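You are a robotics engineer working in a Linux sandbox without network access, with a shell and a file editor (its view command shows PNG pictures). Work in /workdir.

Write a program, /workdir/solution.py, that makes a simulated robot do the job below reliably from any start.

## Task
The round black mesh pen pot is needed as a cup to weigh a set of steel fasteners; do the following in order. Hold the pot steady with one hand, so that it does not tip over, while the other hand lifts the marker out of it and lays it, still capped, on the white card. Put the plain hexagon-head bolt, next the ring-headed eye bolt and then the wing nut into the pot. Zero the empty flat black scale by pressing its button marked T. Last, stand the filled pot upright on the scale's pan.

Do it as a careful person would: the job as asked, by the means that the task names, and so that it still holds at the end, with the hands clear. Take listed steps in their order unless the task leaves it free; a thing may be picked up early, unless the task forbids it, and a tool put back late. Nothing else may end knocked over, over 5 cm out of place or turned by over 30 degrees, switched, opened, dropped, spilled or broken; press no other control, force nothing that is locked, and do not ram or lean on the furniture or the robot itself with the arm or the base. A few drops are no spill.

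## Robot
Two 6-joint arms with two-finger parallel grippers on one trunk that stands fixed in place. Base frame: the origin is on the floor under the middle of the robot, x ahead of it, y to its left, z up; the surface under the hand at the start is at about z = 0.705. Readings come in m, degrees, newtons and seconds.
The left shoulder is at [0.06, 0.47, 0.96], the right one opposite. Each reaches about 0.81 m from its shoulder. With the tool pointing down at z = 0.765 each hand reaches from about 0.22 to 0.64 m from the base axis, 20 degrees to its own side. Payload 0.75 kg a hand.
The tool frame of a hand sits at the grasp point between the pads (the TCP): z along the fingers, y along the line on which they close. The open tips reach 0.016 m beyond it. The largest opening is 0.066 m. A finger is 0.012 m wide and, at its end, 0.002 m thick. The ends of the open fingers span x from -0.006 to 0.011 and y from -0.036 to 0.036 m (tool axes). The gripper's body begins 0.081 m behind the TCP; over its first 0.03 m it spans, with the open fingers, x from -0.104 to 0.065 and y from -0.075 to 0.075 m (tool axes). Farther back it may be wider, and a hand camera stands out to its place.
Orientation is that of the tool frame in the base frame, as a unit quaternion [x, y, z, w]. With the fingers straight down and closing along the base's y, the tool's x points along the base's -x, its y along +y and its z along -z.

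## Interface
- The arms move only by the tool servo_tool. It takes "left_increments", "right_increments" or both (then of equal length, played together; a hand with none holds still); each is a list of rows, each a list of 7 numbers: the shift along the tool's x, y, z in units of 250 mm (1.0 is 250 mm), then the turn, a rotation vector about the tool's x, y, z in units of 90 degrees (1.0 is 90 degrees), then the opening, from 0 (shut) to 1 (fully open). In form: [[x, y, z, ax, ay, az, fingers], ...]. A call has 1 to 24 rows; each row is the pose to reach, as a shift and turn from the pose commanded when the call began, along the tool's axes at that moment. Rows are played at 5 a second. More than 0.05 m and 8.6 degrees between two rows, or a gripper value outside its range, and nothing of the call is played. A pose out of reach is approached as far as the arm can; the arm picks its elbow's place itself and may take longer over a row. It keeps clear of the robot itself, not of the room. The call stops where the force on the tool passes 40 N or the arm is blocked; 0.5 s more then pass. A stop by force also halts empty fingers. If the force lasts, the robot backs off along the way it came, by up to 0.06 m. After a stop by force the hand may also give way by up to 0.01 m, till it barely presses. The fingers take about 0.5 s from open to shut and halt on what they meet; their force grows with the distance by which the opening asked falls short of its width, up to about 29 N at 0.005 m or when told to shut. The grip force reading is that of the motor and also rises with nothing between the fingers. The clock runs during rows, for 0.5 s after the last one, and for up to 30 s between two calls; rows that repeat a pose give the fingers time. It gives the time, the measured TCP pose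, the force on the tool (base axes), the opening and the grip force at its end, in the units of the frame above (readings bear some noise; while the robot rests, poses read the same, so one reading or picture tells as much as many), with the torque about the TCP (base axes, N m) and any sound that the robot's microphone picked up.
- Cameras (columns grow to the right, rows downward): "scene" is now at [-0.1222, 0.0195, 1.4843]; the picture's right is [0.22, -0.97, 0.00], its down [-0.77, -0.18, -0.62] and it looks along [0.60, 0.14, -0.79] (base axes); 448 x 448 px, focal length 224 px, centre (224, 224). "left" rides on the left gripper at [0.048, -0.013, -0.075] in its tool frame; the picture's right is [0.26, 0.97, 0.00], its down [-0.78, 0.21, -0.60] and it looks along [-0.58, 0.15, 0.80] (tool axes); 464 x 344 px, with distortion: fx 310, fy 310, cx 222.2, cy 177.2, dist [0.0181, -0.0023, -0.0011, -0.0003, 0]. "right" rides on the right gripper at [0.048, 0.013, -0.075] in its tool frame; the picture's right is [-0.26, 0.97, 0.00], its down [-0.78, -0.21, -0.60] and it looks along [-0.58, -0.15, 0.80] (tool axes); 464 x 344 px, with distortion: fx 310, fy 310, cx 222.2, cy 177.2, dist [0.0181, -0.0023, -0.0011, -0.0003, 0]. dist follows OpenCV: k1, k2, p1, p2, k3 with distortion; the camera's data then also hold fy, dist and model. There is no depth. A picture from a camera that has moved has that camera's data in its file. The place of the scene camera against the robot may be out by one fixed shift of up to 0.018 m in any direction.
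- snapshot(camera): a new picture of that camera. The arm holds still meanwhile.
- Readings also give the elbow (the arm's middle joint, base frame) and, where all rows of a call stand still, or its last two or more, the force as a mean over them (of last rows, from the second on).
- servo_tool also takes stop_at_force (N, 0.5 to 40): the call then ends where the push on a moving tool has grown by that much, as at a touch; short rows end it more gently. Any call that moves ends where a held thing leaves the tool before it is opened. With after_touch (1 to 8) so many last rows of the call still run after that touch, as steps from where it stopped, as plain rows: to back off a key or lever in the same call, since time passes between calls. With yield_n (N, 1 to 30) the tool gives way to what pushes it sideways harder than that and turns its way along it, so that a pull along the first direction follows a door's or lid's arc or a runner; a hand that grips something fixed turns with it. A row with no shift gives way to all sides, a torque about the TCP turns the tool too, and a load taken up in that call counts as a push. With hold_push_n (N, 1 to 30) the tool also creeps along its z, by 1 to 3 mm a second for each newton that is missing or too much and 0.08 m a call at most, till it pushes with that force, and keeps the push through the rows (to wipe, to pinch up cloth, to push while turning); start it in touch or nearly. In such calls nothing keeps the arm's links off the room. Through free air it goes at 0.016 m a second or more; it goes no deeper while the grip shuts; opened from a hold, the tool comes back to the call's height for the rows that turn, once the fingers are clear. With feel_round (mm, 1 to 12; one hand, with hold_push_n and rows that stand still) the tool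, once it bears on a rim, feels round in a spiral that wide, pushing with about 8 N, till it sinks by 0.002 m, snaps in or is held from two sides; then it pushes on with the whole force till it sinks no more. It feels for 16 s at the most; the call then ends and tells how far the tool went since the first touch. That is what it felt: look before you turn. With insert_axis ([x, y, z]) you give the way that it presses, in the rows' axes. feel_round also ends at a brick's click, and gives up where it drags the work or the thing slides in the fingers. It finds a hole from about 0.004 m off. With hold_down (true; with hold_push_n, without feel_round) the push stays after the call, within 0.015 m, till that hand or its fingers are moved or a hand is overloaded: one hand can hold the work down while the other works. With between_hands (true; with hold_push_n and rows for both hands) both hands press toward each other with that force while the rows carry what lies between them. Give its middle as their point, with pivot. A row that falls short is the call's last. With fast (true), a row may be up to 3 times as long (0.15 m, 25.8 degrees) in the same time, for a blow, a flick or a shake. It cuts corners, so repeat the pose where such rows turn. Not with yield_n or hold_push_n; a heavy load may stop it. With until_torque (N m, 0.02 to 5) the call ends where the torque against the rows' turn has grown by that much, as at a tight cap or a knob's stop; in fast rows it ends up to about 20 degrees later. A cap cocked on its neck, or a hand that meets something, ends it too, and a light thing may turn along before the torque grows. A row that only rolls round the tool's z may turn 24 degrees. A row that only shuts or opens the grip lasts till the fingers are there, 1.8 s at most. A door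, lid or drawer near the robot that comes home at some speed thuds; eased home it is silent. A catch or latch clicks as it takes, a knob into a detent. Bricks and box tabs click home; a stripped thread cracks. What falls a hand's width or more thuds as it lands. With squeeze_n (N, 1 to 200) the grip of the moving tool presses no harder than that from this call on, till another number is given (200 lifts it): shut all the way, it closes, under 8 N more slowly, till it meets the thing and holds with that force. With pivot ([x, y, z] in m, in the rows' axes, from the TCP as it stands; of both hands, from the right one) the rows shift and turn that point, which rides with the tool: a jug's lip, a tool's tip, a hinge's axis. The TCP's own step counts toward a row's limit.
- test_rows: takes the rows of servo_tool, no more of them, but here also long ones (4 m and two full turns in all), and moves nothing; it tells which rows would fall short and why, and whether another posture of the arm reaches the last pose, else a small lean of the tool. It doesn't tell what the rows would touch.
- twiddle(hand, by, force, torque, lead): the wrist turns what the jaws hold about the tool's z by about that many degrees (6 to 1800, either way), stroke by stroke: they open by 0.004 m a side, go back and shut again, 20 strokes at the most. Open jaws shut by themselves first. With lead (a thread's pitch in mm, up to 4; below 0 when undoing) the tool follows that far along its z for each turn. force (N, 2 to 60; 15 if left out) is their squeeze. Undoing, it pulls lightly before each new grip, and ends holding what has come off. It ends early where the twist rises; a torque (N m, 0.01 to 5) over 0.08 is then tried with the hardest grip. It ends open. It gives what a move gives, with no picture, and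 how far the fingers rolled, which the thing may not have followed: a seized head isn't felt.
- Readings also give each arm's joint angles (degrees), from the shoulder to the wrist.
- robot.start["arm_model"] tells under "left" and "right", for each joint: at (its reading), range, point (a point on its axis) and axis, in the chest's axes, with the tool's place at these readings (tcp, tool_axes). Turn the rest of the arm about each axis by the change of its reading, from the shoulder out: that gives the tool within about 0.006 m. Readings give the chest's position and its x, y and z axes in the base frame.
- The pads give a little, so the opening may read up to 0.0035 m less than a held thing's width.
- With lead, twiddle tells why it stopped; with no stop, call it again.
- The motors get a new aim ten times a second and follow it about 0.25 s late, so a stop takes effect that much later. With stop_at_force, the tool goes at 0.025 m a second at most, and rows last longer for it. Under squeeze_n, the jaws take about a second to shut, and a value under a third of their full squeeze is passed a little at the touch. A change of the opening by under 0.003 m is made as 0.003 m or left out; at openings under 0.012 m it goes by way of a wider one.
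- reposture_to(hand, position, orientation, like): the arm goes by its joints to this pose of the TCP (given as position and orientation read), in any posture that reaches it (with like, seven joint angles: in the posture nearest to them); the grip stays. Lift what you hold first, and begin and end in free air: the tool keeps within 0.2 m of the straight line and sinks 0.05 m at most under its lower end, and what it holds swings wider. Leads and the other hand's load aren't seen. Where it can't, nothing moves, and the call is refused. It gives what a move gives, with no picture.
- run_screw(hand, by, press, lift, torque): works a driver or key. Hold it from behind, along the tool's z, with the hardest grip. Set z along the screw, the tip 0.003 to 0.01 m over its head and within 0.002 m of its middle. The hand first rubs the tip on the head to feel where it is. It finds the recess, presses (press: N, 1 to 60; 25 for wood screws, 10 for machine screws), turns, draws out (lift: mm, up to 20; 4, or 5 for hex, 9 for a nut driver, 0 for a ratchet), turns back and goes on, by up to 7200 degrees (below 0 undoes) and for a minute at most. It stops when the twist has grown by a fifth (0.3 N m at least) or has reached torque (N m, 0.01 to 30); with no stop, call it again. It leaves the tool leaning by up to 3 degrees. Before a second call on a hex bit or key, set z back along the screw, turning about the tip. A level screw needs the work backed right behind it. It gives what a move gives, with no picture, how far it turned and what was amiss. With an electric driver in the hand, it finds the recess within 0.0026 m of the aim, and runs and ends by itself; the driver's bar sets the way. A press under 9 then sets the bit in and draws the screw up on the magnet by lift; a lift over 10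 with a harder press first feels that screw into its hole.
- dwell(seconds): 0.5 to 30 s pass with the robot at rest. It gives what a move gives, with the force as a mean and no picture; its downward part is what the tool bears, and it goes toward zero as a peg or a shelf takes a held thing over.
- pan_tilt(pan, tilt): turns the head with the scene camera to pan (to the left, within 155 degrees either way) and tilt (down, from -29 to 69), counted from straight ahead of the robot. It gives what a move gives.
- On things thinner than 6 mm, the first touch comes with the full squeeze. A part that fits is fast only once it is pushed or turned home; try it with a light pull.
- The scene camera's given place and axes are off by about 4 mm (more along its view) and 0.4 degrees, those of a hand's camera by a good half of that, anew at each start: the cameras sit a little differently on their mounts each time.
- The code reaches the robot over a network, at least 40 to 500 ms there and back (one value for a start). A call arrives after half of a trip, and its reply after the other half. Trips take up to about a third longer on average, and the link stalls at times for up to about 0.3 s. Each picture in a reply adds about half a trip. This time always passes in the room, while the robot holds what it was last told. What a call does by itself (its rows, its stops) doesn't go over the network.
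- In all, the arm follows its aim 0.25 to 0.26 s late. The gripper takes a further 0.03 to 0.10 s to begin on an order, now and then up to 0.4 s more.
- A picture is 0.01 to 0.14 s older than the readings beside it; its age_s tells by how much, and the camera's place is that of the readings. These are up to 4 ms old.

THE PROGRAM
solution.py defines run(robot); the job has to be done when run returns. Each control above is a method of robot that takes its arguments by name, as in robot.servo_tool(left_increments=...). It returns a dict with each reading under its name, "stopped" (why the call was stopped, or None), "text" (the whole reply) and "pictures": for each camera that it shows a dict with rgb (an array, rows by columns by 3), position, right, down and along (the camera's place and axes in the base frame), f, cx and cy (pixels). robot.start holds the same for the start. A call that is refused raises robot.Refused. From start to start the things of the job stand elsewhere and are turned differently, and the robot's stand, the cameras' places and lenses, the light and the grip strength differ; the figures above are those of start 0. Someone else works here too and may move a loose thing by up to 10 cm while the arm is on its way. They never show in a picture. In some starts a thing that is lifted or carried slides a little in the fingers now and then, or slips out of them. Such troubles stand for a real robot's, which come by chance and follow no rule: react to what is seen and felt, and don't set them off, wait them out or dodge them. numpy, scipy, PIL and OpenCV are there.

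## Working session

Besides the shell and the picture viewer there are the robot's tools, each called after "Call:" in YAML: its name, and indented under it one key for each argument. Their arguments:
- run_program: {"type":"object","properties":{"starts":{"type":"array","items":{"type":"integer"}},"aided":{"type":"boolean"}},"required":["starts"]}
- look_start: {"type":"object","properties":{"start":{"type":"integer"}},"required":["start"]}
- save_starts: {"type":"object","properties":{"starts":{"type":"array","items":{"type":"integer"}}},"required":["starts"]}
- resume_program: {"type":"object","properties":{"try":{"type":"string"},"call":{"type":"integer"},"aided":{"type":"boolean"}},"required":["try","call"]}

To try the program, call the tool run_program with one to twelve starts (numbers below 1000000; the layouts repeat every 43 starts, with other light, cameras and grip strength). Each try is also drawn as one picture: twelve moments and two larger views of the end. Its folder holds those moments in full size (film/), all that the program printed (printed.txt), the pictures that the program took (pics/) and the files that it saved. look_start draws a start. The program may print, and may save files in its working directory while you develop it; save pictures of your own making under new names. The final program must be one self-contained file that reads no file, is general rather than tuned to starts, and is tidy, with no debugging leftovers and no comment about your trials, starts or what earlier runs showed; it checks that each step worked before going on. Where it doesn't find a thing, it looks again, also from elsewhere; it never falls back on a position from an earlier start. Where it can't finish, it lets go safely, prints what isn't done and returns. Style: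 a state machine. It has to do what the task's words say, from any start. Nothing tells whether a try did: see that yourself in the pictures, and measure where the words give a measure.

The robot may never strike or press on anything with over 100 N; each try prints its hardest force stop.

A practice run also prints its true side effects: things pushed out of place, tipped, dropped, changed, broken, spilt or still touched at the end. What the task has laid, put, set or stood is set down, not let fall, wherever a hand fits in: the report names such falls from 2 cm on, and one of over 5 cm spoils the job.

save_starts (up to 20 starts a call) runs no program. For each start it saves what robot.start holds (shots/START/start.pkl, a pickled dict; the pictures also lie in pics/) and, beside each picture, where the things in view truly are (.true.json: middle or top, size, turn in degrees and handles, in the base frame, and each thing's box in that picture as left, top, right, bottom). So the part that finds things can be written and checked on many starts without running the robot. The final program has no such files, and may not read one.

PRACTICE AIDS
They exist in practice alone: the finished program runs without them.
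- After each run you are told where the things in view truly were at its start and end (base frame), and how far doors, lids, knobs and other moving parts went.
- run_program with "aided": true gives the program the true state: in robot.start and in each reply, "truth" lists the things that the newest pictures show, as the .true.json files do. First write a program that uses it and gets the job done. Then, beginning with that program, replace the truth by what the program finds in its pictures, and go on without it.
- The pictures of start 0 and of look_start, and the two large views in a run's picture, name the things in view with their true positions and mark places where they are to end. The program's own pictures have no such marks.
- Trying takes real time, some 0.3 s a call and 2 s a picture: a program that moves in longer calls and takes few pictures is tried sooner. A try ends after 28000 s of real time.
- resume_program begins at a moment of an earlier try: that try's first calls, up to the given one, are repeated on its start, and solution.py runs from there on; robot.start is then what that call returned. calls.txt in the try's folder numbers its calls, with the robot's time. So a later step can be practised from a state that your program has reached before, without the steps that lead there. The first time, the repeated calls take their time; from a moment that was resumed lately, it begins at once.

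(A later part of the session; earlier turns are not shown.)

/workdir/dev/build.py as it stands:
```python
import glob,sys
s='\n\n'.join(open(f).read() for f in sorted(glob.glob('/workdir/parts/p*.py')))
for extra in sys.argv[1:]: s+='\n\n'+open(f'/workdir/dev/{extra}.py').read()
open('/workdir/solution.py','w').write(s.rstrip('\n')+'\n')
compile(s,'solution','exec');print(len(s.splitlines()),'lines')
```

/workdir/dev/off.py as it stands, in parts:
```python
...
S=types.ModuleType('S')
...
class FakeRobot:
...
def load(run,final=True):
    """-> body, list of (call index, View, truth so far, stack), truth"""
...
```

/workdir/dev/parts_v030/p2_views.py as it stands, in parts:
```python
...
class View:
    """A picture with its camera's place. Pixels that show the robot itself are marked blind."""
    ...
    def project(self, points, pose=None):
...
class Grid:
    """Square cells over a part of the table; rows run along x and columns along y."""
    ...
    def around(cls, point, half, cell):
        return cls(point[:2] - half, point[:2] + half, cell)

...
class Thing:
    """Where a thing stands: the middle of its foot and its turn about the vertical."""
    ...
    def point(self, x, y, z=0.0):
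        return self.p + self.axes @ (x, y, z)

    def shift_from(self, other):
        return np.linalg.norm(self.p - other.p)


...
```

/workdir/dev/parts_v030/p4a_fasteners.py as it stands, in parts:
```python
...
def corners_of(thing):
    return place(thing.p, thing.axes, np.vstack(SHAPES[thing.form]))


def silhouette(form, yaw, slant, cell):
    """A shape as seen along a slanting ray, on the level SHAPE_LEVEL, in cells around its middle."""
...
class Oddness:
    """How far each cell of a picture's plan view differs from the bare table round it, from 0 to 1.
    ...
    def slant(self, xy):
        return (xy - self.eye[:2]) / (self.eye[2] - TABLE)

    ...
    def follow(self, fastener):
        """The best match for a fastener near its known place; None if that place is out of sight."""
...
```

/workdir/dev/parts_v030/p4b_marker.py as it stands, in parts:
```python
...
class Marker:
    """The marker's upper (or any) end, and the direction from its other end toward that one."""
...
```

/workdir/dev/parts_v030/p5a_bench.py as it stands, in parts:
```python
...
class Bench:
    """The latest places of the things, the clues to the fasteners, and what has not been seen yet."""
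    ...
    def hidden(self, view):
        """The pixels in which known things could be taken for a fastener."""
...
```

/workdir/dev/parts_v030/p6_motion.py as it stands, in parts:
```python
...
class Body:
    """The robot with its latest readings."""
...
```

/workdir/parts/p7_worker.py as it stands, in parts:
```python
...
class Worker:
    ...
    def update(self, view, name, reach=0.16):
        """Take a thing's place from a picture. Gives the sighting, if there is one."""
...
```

View /workdir/dev/s.png

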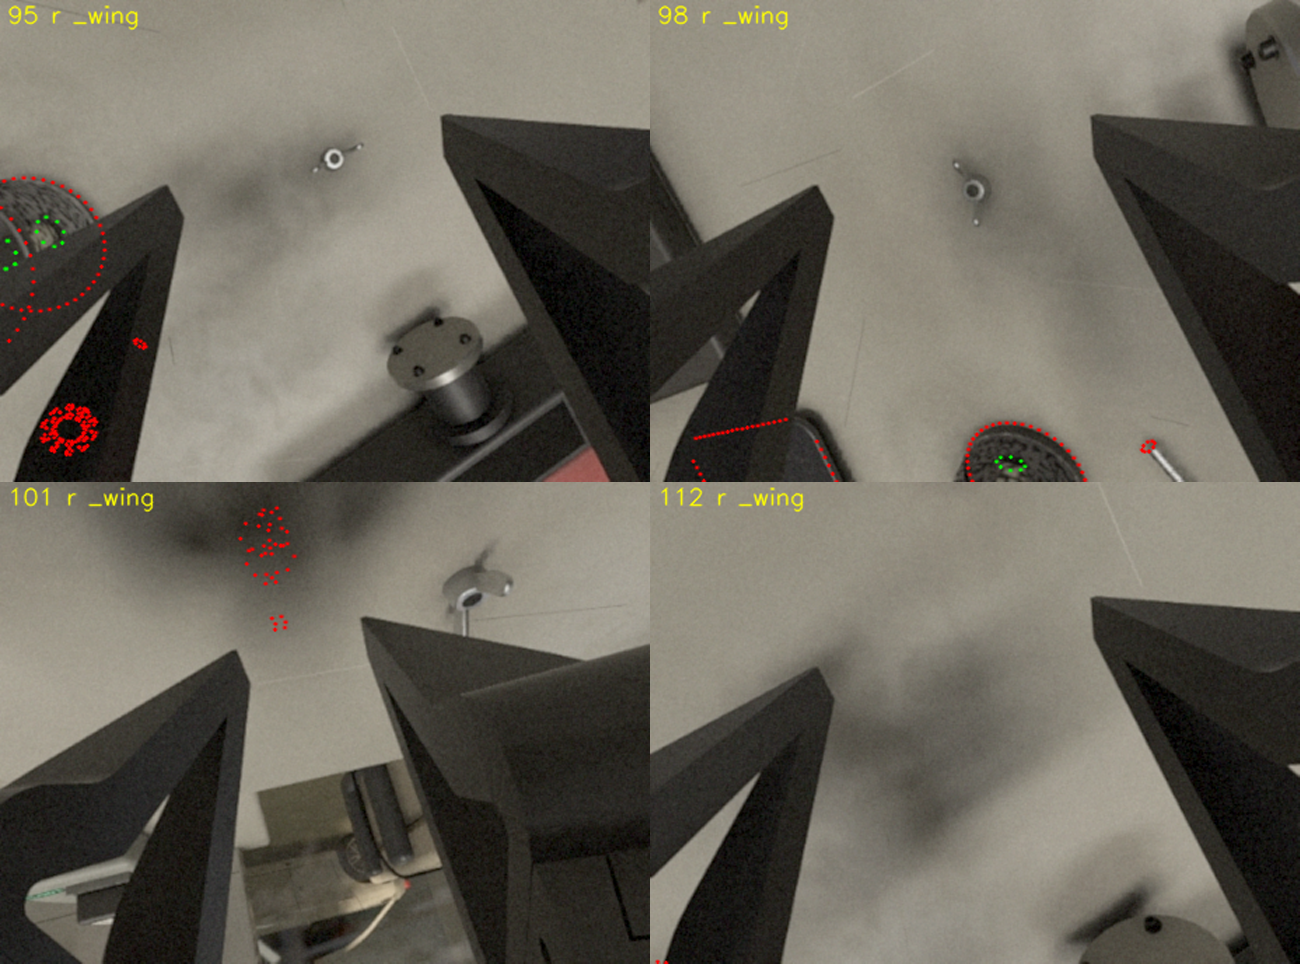

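```bash
cd /workdir; cat parts/p4a_fasteners.py; cat dev/off.py
```

```text
# ---------------------------------------------------------------------------------------------
# Small things that lie on the table, found by their silhouettes
# ---------------------------------------------------------------------------------------------

def rod(a, b, radius, sides=8):
    """Corners of a round bar from a to b."""
    frame = tool_frame(np.subtract(b, a), np.array([0.0, 0.6, 0.8]))
    circle = ring(radius, 0.0, sides)[0] @ frame.T
    return np.vstack([circle + a, circle + b])


def wing(sign):
    edge = np.array([(0.005, 0.002), (0.012, 0.006), (0.019, 0.013), (0.018, 0.018), (0.014, 0.019), (0.005, 0.009)])
    return np.array([(sign * x, y, z) for x, z in edge for y in (-0.0015, 0.0015)])


EYE = ring(0.012, 0.004, 10)[0] + (-0.0265, 0, 0)
WING_NUT = [rod((0, 0, 0), (0, 0, 0.009), 0.0065), wing(-1), wing(1)]
# Each shape is a list of convex solids; x runs from a bolt's head to its tip.
SHAPES = {
    "bolt": [rod((-0.029, 0, 0.0085), (-0.022, 0, 0.0085), 0.009), rod((-0.022, 0, 0.008), (0.029, 0, 0.005), 0.005)],
    "eye bolt": [rod(a, b, 0.004, 6) for a, b in zip(EYE, np.roll(EYE, 1, 0))]
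                + [rod((-0.013, 0, 0.004), (0.0425, 0, 0.004), 0.004)],
    "wing nut": WING_NUT,
    "tipped wing nut": [solid @ turn(0, 90 * DEG) + (0, -0.0045, 0.0065) for solid in WING_NUT],
    "marker": [rod((x, 0, MARKER_RADIUS), (x + MARKER_LENGTH / 4, 0, MARKER_RADIUS), MARKER_RADIUS)
               for x in MARKER_LENGTH * np.arange(-2, 2) / 4],
}
FASTENERS = ("bolt", "eye bolt", "wing nut")
FORMS = (*FASTENERS, "tipped wing nut")
SHAPE_LEVEL = 0.006


def corners_of(thing):
    return place(thing.p, thing.axes, np.vstack(SHAPES[thing.form]))


def silhouette(form, yaw, slant, cell):
    """A shape as seen along a slanting ray, on the level SHAPE_LEVEL, in cells around its middle."""
    half = int((np.abs(np.vstack(SHAPES[form])).max() + 0.014 * np.linalg.norm(slant)) / cell) + 3
    image = np.zeros((4 * half + 2,) * 2, np.uint8)
    for solid in SHAPES[form]:
        points = solid @ turn(2, yaw).T
        cells = (points[:, :2] + (points[:, 2:] - SHAPE_LEVEL) * slant) / cell + half
        cv2.fillConvexPoly(image, cv2.convexHull(np.round(16 * cells[:, ::-1] + 4).astype(np.int32)), 255, shift=3)
    return cv2.resize(image, None, fx=0.5, fy=0.5, interpolation=cv2.INTER_AREA).astype(np.float32) / 255


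class Oddness:
    """How far each cell of a picture's plan view differs from the bare table round it, from 0 to 1.

    Steel is lighter, darker and bluer than the table. Pixels marked hidden show other known things.
    """

    def __init__(self, view, grid, hidden):
        self.grid, self.eye = grid, view.pose()[0]
        logs = np.log(cv2.GaussianBlur(view.rgb.astype(np.float32), (0, 0), 0.5) + 8)
        layers = [45 * logs.mean(2), 200 * (logs[..., 2] - logs[..., 0]) + 128, 200 * view.shade, 255 * hidden]
        top, valid = view.plan(np.dstack(layers).astype(np.float32), grid, TABLE + SHAPE_LEVEL)
        usual = cv2.medianBlur(np.clip(top[..., :3] + 0.5, 0, 255).astype(np.uint8), 31)
        light = (top[..., 0] - usual[..., 0]) / 45
        blue = (cv2.GaussianBlur(top[..., 1], (0, 0), 0.8) - usual[..., 1]) / 200
        dark = cv2.morphologyEx((top[..., 2] < 115).astype(np.uint8), cv2.MORPH_OPEN, disc(7))
        valid &= (cv2.dilate(dark, disc(4)) == 0) & (top[..., 3] < 1) & (usual[..., 2] > 125)
        odd = np.clip(np.hypot(light / 0.2, np.maximum(blue, 0) / 0.06) - 0.4, 0, 1)
        front_edge = cv2.morphologyEx((odd > 0.5).astype(np.uint8), cv2.MORPH_OPEN, np.ones((1, 101)))
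        front_edge[grid.points(0.0)[..., 0] > DECK_FRONT + 0.02] = 0
        self.valid = valid & (cv2.dilate(front_edge, disc(2)) == 0)
        self.odd = odd * self.valid
        self.glints = (blue > 0.025) & (top[..., 2] > 150) & self.valid

    def slant(self, xy):
        return (xy - self.eye[:2]) / (self.eye[2] - TABLE)

    def match(self, form, turns, chosen, least_shown=0.8):
        """The place and turn in which a shape best covers the chosen odd cells; its score is the overlap."""
        rows, columns = np.nonzero(chosen)
        low = np.maximum((rows.min() - 20, columns.min() - 20), 0)
        part = np.s_[low[0]:rows.max() + 20, low[1]:columns.max() + 20]
        odd, valid = (self.odd * chosen)[part].astype(np.float32), self.valid[part].astype(np.float32)
        slant = self.slant(self.grid.at((rows.mean(), columns.mean())))

        def fit(yaw):
            shape = silhouette(form, yaw, slant, self.grid.cell)
            common, shown = (cv2.filter2D(image, -1, shape, borderType=cv2.BORDER_CONSTANT) for image in (odd, valid))
            overlap = 2 * common / (odd.sum() + np.maximum(shown, least_shown * shape.sum()))
            i = np.unravel_index(overlap.argmax(), overlap.shape)
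            return Thing(form, self.grid.at(low + i), yaw, overlap[i])

        rough = max(map(fit, turns), key=lambda thing: thing.score)
        return max(map(fit, rough.yaw + np.arange(-8, 9, 2) * DEG), key=lambda thing: thing.score)

    def blobs(self):
        """Patches of odd cells that have a fastener's size and glint."""
        patches = cv2.dilate((cv2.GaussianBlur(self.odd, (0, 0), 1.2) > 0.6).astype(np.uint8), disc(3))
        count, labels, stats, middles = cv2.connectedComponentsWithStats(patches)
        for label in range(1, count):
            if (200 < stats[label, 4] < 2600 and stats[label, 2:4].max() < 115
                    and np.linalg.norm(self.slant(self.grid.at(middles[label][::-1]))) < 1.2
                    and self.glints[labels == label].sum() >= 6):
                yield labels == label

    def fasteners(self):
        found = []
        for blob in self.blobs():
            around = (cv2.dilate(blob.astype(np.uint8), disc(8)) > 0) & ~blob
            bare = (self.valid & (self.odd < 0.3))[around].mean()
            if bare > 0.5:
                matches = [self.match(form, np.arange(0, 360, 12) * DEG, blob) for form in FORMS]
                # Seen aslant, an upright wing nut looks much like a tipped one, and it is the likelier.
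                found.append(max(matches, key=lambda thing: thing.score - 0.1 * (thing.form != thing.name)))
                found[-1].whole = self.valid[blob].all() and bare > 0.7
        return found

    def follow(self, fastener):
        """The best match for a fastener near its known place; None if that place is out of sight."""
        shape = silhouette(fastener.form, fastener.yaw, self.slant(fastener.p[:2]), self.grid.cell)
        shift = np.round((fastener.p[:2] - self.grid.low) / self.grid.cell - len(shape) // 2)
        cells = cv2.warpAffine(shape, np.c_[np.eye(2), shift[::-1]], self.grid.shape[::-1]) > 0.5
        if self.valid[cells].mean() < 0.5:
            return None
        return self.match(fastener.form, [fastener.yaw], cv2.dilate(cells.astype(np.uint8), disc(10)) > 0, 0.5)


def covered_floor(view, pot):
    """The share of the pot's plain floor that things in it cover, in a picture from above."""
    grid, level = Grid.around(pot.p, POT_INSIDE, 0.001), pot.p[2] + POT_FLOOR + 0.003
    top, valid = view.plan(np.log(view.shade + 0.02), grid, level)
    cells, eye = grid.points(level) - pot.p, view.pose()[0] - pot.p
    at_rim = cells + (eye - cells) * (POT_HEIGHT - cells[..., 2:]) / (eye[2] - cells[..., 2:])
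    floor = valid & (np.maximum(level_distance(cells), level_distance(at_rim) - 0.004) < POT_INSIDE - 0.005)
    rough = cv2.morphologyEx(top, cv2.MORPH_GRADIENT, disc(1)) > 0.07
    covered = cv2.morphologyEx(rough.astype(np.uint8), cv2.MORPH_CLOSE, disc(2))[floor]
    return covered.mean() if len(covered) > 2000 else None
"""offline helpers: load the parts as a module, rebuild Views from logs"""
import glob,pickle,types,sys,numpy as np,cv2,json
np.set_printoptions(precision=3,suppress=True,linewidth=200)
S=types.ModuleType('S')
import linecache
for f in sorted(glob.glob('/workdir/parts/p*.py')):exec(compile(open(f).read(),f,'exec'),S.__dict__)
class FakeRobot:
    def __init__(s,start):s.start=start
def start_views(n):
    d=pickle.load(open(f'/workdir/shots/{n}/start.pkl','rb'));b=S.Body(FakeRobot(d));T={}
    for c in['scene','left','right']:
        for t in json.load(open(f'/workdir/shots/{n}/pics/000_{c}.true.json'))['things']:T.setdefault(t['name'],t)
    return b,{c:S.View(b.cameras[c],d['pictures'][c],b.arms) for c in b.cameras},T
NAMES={'scale':'parts scale','card':'test card','pot':'pen pot','bolt':'bolt','eye bolt':'eye bolt','wing nut':'wing nut'}
def tyaw(name,t):return np.radians(t['yaw']+(90 if name=='scale' else 0))
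def load(run,final=True):
    """-> body, list of (call index, View, truth so far, stack), truth"""
    L=pickle.load(open(f'/workdir/runs/{run}/log.pkl','rb'));b=S.Body(FakeRobot(L[0][2]));T={};out=[]
    E=[l[3]['errors'] for l in L if l[3] and l[3]['errors']]
    for i,(n,k,r,x) in enumerate(L):
        for t in r.get('truth',[]):T[t['name']]=t
        b.readings.update(r)
        if n=='snapshot':
            e=E[-1] if final else x['errors']
            for c,v in b.cameras.items():v.errors,v.calibrated=e[c]
            v=S.View(b.cameras[k['camera']],r['pictures'][k['camera']],b.arms);v.i=i;v.T=dict(T);v.stack=x['stack'];v.armq={s:(a.q,a.width) for s,a in b.arms.items()};out.append(v)
    return b,out,T
def true_thing(name,T):t=T[NAMES[name]];return S.Thing(name,t['centre'],tyaw(name,t))
DATA=['008_start12']+['009_start%d'%n for n in(1,2,17,24,27,28,37,42)]
def job_at(run,at):
    """a Job rebuilt as it was just before call `at`+1 (clutter from the pictures so far)"""
    L=pickle.load(open(f'/workdir/runs/{run}/log.pkl','rb'));r=FakeRobot(L[0][2]);r.Refused=KeyError;j=S.Job(r);b=j.body;V=[]
    for c,v in b.cameras.items():v.errors,v.calibrated=L[-1][3]['errors'][c]
    for i,(n,k,r,x) in enumerate(L[:at+1]):
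        b.readings.update(r)
        if x:
            for s,a in b.arms.items():a.held,a.load=x['arms'][s]
        if n=='snapshot':V.append(S.View(b.cameras[k['camera']],r['pictures'][k['camera']],b.arms))
    x=L[min(at+1,len(L)-1)][3]
    j.things.update({n:S.Thing(n,t[0],t[1],t[2],t[0][2]) for n,t in x['things'].items()});j.bench.marker=x['marker'] and S.Marker(*x['marker'])
    for s,a in b.arms.items():a.held,a.load=x['arms'][s];a.command=a.read_pose();a.order=0 if a.held else a.width
    for v in V:j.bench.clutter.carve(v)
    j.bench.clutter.settle([S.DECK]+[j.bench.obstacle(n) for n in('pot','scale') if n in j.things]);j.views=V
    return j
```

```bash
cd /workdir; cat parts/p5a_bench.py
```

```text
# ---------------------------------------------------------------------------------------------
# What is known of the table
# ---------------------------------------------------------------------------------------------

class Clutter:
    """Other things on the table: all space that stands on it and was never seen against bare table."""

    def __init__(self):
        self.grid = Grid(np.subtract(WORK_AREA[0], 0.05), np.add(WORK_AREA[1], 0.05), 0.01)
        self.cells = np.stack([self.grid.points(TABLE + 0.005 + 0.01 * k) for k in range(12)], 2)
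        self.seen, self.bare = np.zeros((2, *self.cells.shape[:3]), int)
        self.field = np.ones(self.seen.shape)

    def carve(self, view):
        smooth = cv2.medianBlur(view.rgb, 5)
        tint = smooth / np.percentile(smooth[~view.blind], 75, axis=0)
        bare = tint.min(2) > np.maximum(0.5, 0.78 * tint.max(2))
        pixels = view.project(self.cells)
        seen = view.clear(pixels)
        self.seen += seen
        self.bare += seen & (sample(bare.astype(np.float32), pixels) > 0.5)

    def settle(self, known):
        """Work out the distances, leaving out the space in and near the known obstacles."""
        unclear = self.bare < np.where(self.seen > 4, 2, 1)
        unclear[gap(self.cells[:, :, :1, None], known)[..., 0] < 0.02] = False
        unclear[..., 0] = cv2.morphologyEx(unclear[..., 0].astype(np.uint8), cv2.MORPH_OPEN, np.ones((3, 3)))
        solid = cv2.morphologyEx(np.cumprod(unclear, axis=2, dtype=np.uint8), cv2.MORPH_CLOSE, disc(2))
        solid = np.pad(solid, ((1, 1), (1, 1), (0, 6)))
        field = np.where(solid, 0.5 - distance_transform_edt(solid), distance_transform_edt(solid == 0) - 0.5)
        self.field = 0.01 * field[1:-1, 1:-1]

    def __call__(self, points):
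        index = np.moveaxis((points - self.cells[0, 0, 0]) / 0.01, -1, 0)
        return map_coordinates(self.field, index, order=1, mode="nearest")


TALLEST = 0.14   # how high the table counts as taken before it has been surveyed
SURE = 0.7       # the score from which a fastener that is all in sight is taken for what it looks like


class Bench:
    """The latest places of the things, the clues to the fasteners, and what has not been seen yet."""

    def __init__(self):
        self.things = {}       # what stands or lies on the table, by name
        self.marker = None     # the marker while it stands in the pot
        self.clues = []
        self.potted = []
        self.clutter = Clutter()
        self.grid = Grid(*WORK_AREA, 0.02)
        self.unseen = np.ones(self.grid.shape)

    def obstacle(self, name):
        thing = self.things[name]
        if name == "pot":
            return tube(thing.p, -1.0, POT_RADIUS, POT_HEIGHT)
        half = {"scale": (*SCALE_HALF, SCALE_HEIGHT), "card": (*CARD_HALF, CARD_HEIGHT)}.get(name)
        half = half or np.abs(np.vstack(SHAPES[thing.form])).max(0)
        return box(thing.p, thing.axes, np.negative(half), half)

    def obstacles(self, without=()):
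        if not self.things:
            return [lambda points: points[..., 2] - TABLE - TALLEST]
        found = [self.obstacle(name) for name in self.things if name not in ("card", *without)]
        return found + ([self.marker.obstacle()] if self.marker and "marker" not in without else [])

    def hidden(self, view):
        """The pixels in which known things could be taken for a fastener."""
        solids = [self.marker.corners()] if self.marker else []
        if marker := self.things.get("marker"):
            solids.append(corners_of(marker))
        if pot := self.things.get("pot"):
            solids.append(rod(pot.p, pot.p + POT_HEIGHT * UP, POT_RADIUS + 0.002, 16))
        if scale := self.things.get("scale"):
            corners = np.stack(choices((-1, 1), (-1, 1), (0, 1)), -1) * (*SCALE_HALF, BUTTON_HEIGHT)
            solids.append(place(scale.p, scale.axes, corners))
        if card := self.things.get("card"):
            corners = place(card.p, card.axes, np.stack(choices((-1, 1), (-1, 1), 0), -1) * (*CARD_HALF, 0) * 0.93)
            solids += [rod(corner, corner + CARD_HEIGHT * UP, 0.014) for corner in corners]
        return view.cover(solids, 3)

    def take_in(self, view):
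        """Learn what a picture tells of clutter and fasteners. Gives the fasteners that it seems to show."""
        self.clutter.carve(view)
        self.clutter.settle([DECK] + [self.obstacle(name) for name in ("pot", "scale") if name in self.things])
        if view.camera.name not in SIDES:
            return []
        hidden, eye = self.hidden(view), view.pose()[0]
        cells = self.grid.points(TABLE)
        pixels = view.project(cells[..., None, :] + ring(0.03, 0.0, 6)[0])
        shown = (view.clear(pixels) & (sample(hidden.astype(np.float32), pixels) == 0)).all(-1)
        self.unseen[shown & (unit(eye - cells)[..., 2] > 0.68)] *= 0.1
        found = sorted(Oddness(view, Grid(*WORK_AREA, 0.001), hidden).fasteners(), key=lambda thing: thing.score)
        self.clues += found
        found = [thing for thing in found if thing.score >= SURE and thing.name not in self.potted]
        self.things.update({thing.name: thing for thing in found if thing.whole})
        return found

    def taken(self, clue, name):
        """Whether something other than the named fastener is known to lie in the place of a clue."""
        others = [self.obstacle(other) for other in (*FASTENERS, "marker") if other != name and other in self.things]
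        return gap(clue.point(0, 0, 0.005)[None], others + [self.clutter]) < 0.004

    def on_card(self, clue):
        return "card" in self.things and self.obstacle("card")(clue.p) < 0.005

    def clue(self, name, visited, least, centre, radius):
        """The likeliest place of a fastener by what has been seen, if it ranks high enough; it is given once."""
        def rank(clue):
            looks = sum(level_distance(clue.p, place) < 0.03 for place in visited)
            if looks > 2 * (clue.name == name) or self.taken(clue, name):
                return 0.0
            return (clue.score + 0.2 * (clue.name == name) - 0.3 * self.on_card(clue)
                    - 0.05 * level_distance(clue.p, centre) / radius)

        ranking = [clue for clue in self.clues if rank(clue) >= least]
        clue = self.things.get(name) or max(ranking, key=rank, default=None)
        if clue:
            self.forget(clue, name)
        return clue

    def agreed_place(self, glimpses):
        """Where a fastener that is never all in sight lies, if three or more glimpses of it agree."""
        glimpses = [clue for clue in glimpses if not self.taken(clue, clue.name) and not self.on_card(clue)]
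        groups = [[other for other in glimpses if other.shift_from(glimpse) < 0.01] for glimpse in glimpses]
        group = max(groups, key=len, default=[])
        return max(group, key=lambda glimpse: glimpse.score) if len(group) >= 3 else None

    def forget(self, thing, name):
        self.things.pop(name, None)
        self.clues = [clue for clue in self.clues if clue.shift_from(thing) > 0.03]

    def doubt(self, centre, radius):
        """The table round this place has to be seen anew."""
        self.unseen[level_distance(self.grid.points(TABLE), centre) < radius] = 1.0

    def next_to_search(self, centre, radius):
        """The middle of the part of the table that is likeliest to show something new."""
        cells = self.grid.points(TABLE)
        near = np.exp(-(level_distance(cells, centre) / radius) ** 2 / 2)
        free = np.where(self.clutter(cells + 0.005 * UP) > 0, 1.0, 0.2)
        usable = (shoulder_distances(cells).min(0) < 0.76) & (cells[..., 0] > DECK_FRONT + 0.02)
        weights = gaussian_filter(self.unseen * near * free * usable, 2.0)
        best = np.unravel_index(weights.argmax(), weights.shape)
        self.unseen[np.linalg.norm(cells - cells[best], axis=-1) < 0.07] *= 0.4
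        return cells[best]

    def places_for_pot(self, count=4):
        """Free places on the table, well apart from each other, that both hands reach best."""
        cells = self.grid.points(TABLE).reshape(-1, 3)
        small = [self.obstacle(name) for name in self.things if name in FASTENERS]
        large = [self.obstacle(name) for name in self.things if name not in ("pot", *FASTENERS)] + [self.clutter]
        room = gap(cells[:, None] + 0.005 * UP, large) - POT_RADIUS
        cost = np.where((room > 0.02) & (cells[:, 0] > DECK_FRONT + 0.11), shortfall(room, 0.06), np.inf)
        cost += 12 * shoulder_distances(cells).max(0) + 3 * np.linalg.norm(cells - self.things["pot"].p, axis=-1)
        if small:
            room = gap(cells[:, None], small) - POT_RADIUS
            cost += np.where(room > 0.03, 6 * shortfall(room, 0.12), np.inf)
        places = []
        while len(places) < count and np.isfinite(cost).any():
            places.append(cells[cost.argmin()])
            cost[np.linalg.norm(cells - places[-1], axis=-1) < 0.05] = np.inf
        return places
```

```bash
cd /workdir/dev; cat > t56.py <<'EOF'
"""see_again pictures over all logged runs: follow score, contrast statistics, and what came next"""
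from off import *
import pics
rows=[]
for d in sum([sorted(glob.glob('/workdir/runs/%s_*'%b)) for b in sys.argv[1:]],[]):
    run=d.split('/')[-1]
    try:L=pickle.load(open(d+'/log.pkl','rb'))
    except Exception:continue
    b=S.Body(FakeRobot(L[0][2]));T={}
    for i,(n,k,r,x) in enumerate(L):
        b.readings.update(r)
        for t in r.get('truth',[]):T[t['name']]=t
        if n=='snapshot' and 'see_again' in x['stack'] and x['step'] and x['step'][0] in S.FASTENERS and x['step'][0] in x['things']:
            for c,v in b.cameras.items():v.errors,v.calibrated=x['errors'][c]
            for s,a in b.arms.items():a.held,a.load=x['arms'][s]
            v=S.View(b.cameras[k['camera']],r['pictures'][k['camera']],b.arms)
            be=S.Bench();be.things.update({n:S.Thing(n,t[0],t[1],t[2],t[0][2]) for n,t in x['things'].items()});be.marker=x['marker'] and S.Marker(*x['marker'])
            th=be.things[x['step'][0]]
            o=S.Oddness(v,S.Grid.around(th.p,.1,.001),be.hidden(v));seen=o.follow(th)
            shape=S.silhouette(th.form,th.yaw,o.slant(th.p[:2]),.001);shift=np.round((th.p[:2]-o.grid.low)/.001-len(shape)//2)
            cells=cv2.warpAffine(shape,np.c_[np.eye(2),shift[::-1]],o.grid.shape[::-1])>.5
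            nxt=L[i+1][3]['stack'] if i+1<len(L) else []
            j=i+1;w=None
            while j<len(L) and 'pick' in L[j][3]['stack']:
                if 'grip' in L[j][3]['stack'] and w is None:w=L[j][2][k['camera']+'_width']
                j+=1
            rows.append(dict(run=run,i=i,name=th.name,valid=o.valid[cells].mean(),score=seen and seen.score,shift=seen and seen.shift_from(th),alarm='pick' not in nxt,w=w,rgb=v.rgb,px=v.project(th.point(0,0,.006)),pts=v.project(S.corners_of(th))))
pickle.dump(rows,open('/tmp/see.pkl','wb'))
print(len(rows))
for r in rows:
    if r['score'] is None or r['score']<.6 or r['alarm'] or not r['w']:print(r['run'],r['i'],r['name'],'valid %.2f'%r['valid'],r['score'] and round(float(r['score']),2),r['shift'] and round(1e3*r['shift']),'ALARM'*r['alarm'],r['w'])
EOF
python3 t56.py 021 024 025 028 030 032
```

```text
197
024_start301 140 eye bolt valid 0.80 0.11 68 ALARM None
024_start302 128 eye bolt valid 0.73 0.07 57 ALARM None
024_start308 98 bolt valid 0.44 None None  0.0086
024_start309 99 bolt valid 0.37 None None  0.0084
024_start312 148 eye bolt valid 0.44 None None  0.0064
024_start312 198 wing nut valid 1.00 0.79 0.0  0.0
025_start315 131 eye bolt valid 0.37 None None  0.0065
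025_start316 99 bolt valid 1.00 0.06 46 ALARM None
025_start317 129 eye bolt valid 0.71 0.07 58 ALARM None
025_start318 129 eye bolt valid 0.37 None None  0.0065
025_start319 121 eye bolt valid 0.60 0.32 28 ALARM None
025_start319 132 eye bolt valid 0.28 None None  0.0
025_start319 153 eye bolt valid 0.43 None None  None
025_start319 161 eye bolt valid 0.43 None None  0.0
025_start319 184 eye bolt valid 0.01 None None  None
025_start319 194 eye bolt valid 0.00 None None  None
025_start319 205 eye bolt valid 0.00 None None  None
025_start319 218 eye bolt valid 0.00 None None  None
025_start319 234 eye bolt valid 0.00 None None  None
025_start321 98 bolt valid 0.43 None None  0.0084
025_start322 103 bolt valid 1.00 0.37 40 ALARM None
025_start324 91 bolt valid 0.90 0.09 58 ALARM None
025_start324 155 wing nut valid 1.00 0.59 1  0.0116
028_start328 155 eye bolt valid 0.45 None None  0.0065
028_start330 155 wing nut valid 1.00 0.73 0.0  0.0
028_start333 123 eye bolt valid 0.24 None None  0.0067
028_start333 156 wing nut valid 1.00 0.56 2  0.0118
028_start335 181 eye bolt valid 0.47 None None  0.0065
028_start335 224 wing nut valid 1.00 0.6 2  0.0117
028_start336 132 eye bolt valid 0.23 None None  0.0065
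030_start337 126 eye bolt valid 0.37 None None  0.0064
030_start338 94 bolt valid 1.00 0.16 43 ALARM None
030_start339 117 bolt valid 0.78 0.84 1  None
030_start352 98 bolt valid 0.51 0.17 37 ALARM None
030_start354 206 wing nut valid 0.69 0.84 1  0.0
030_start369 170 wing nut valid 0.86 0.19 27 ALARM None
030_start373 124 eye bolt valid 0.38 None None  0.0065
032_start2 47 wing nut valid 0.97 0.37 19 ALARM None
032_start25 184 wing nut valid 1.00 0.71 1  None
032_start330 130 wing nut valid 1.00 0.1 29 ALARM None
032_start5 48 wing nut valid 0.46 None None  0.0022
032_start5 101 wing nut valid 0.35 None None  0.0
032_start8 50 wing nut valid 1.00 0.12 28 ALARM None
```

```bash
cd /workdir; python3 dev/build.py harness
```

```text
2435 lines
```

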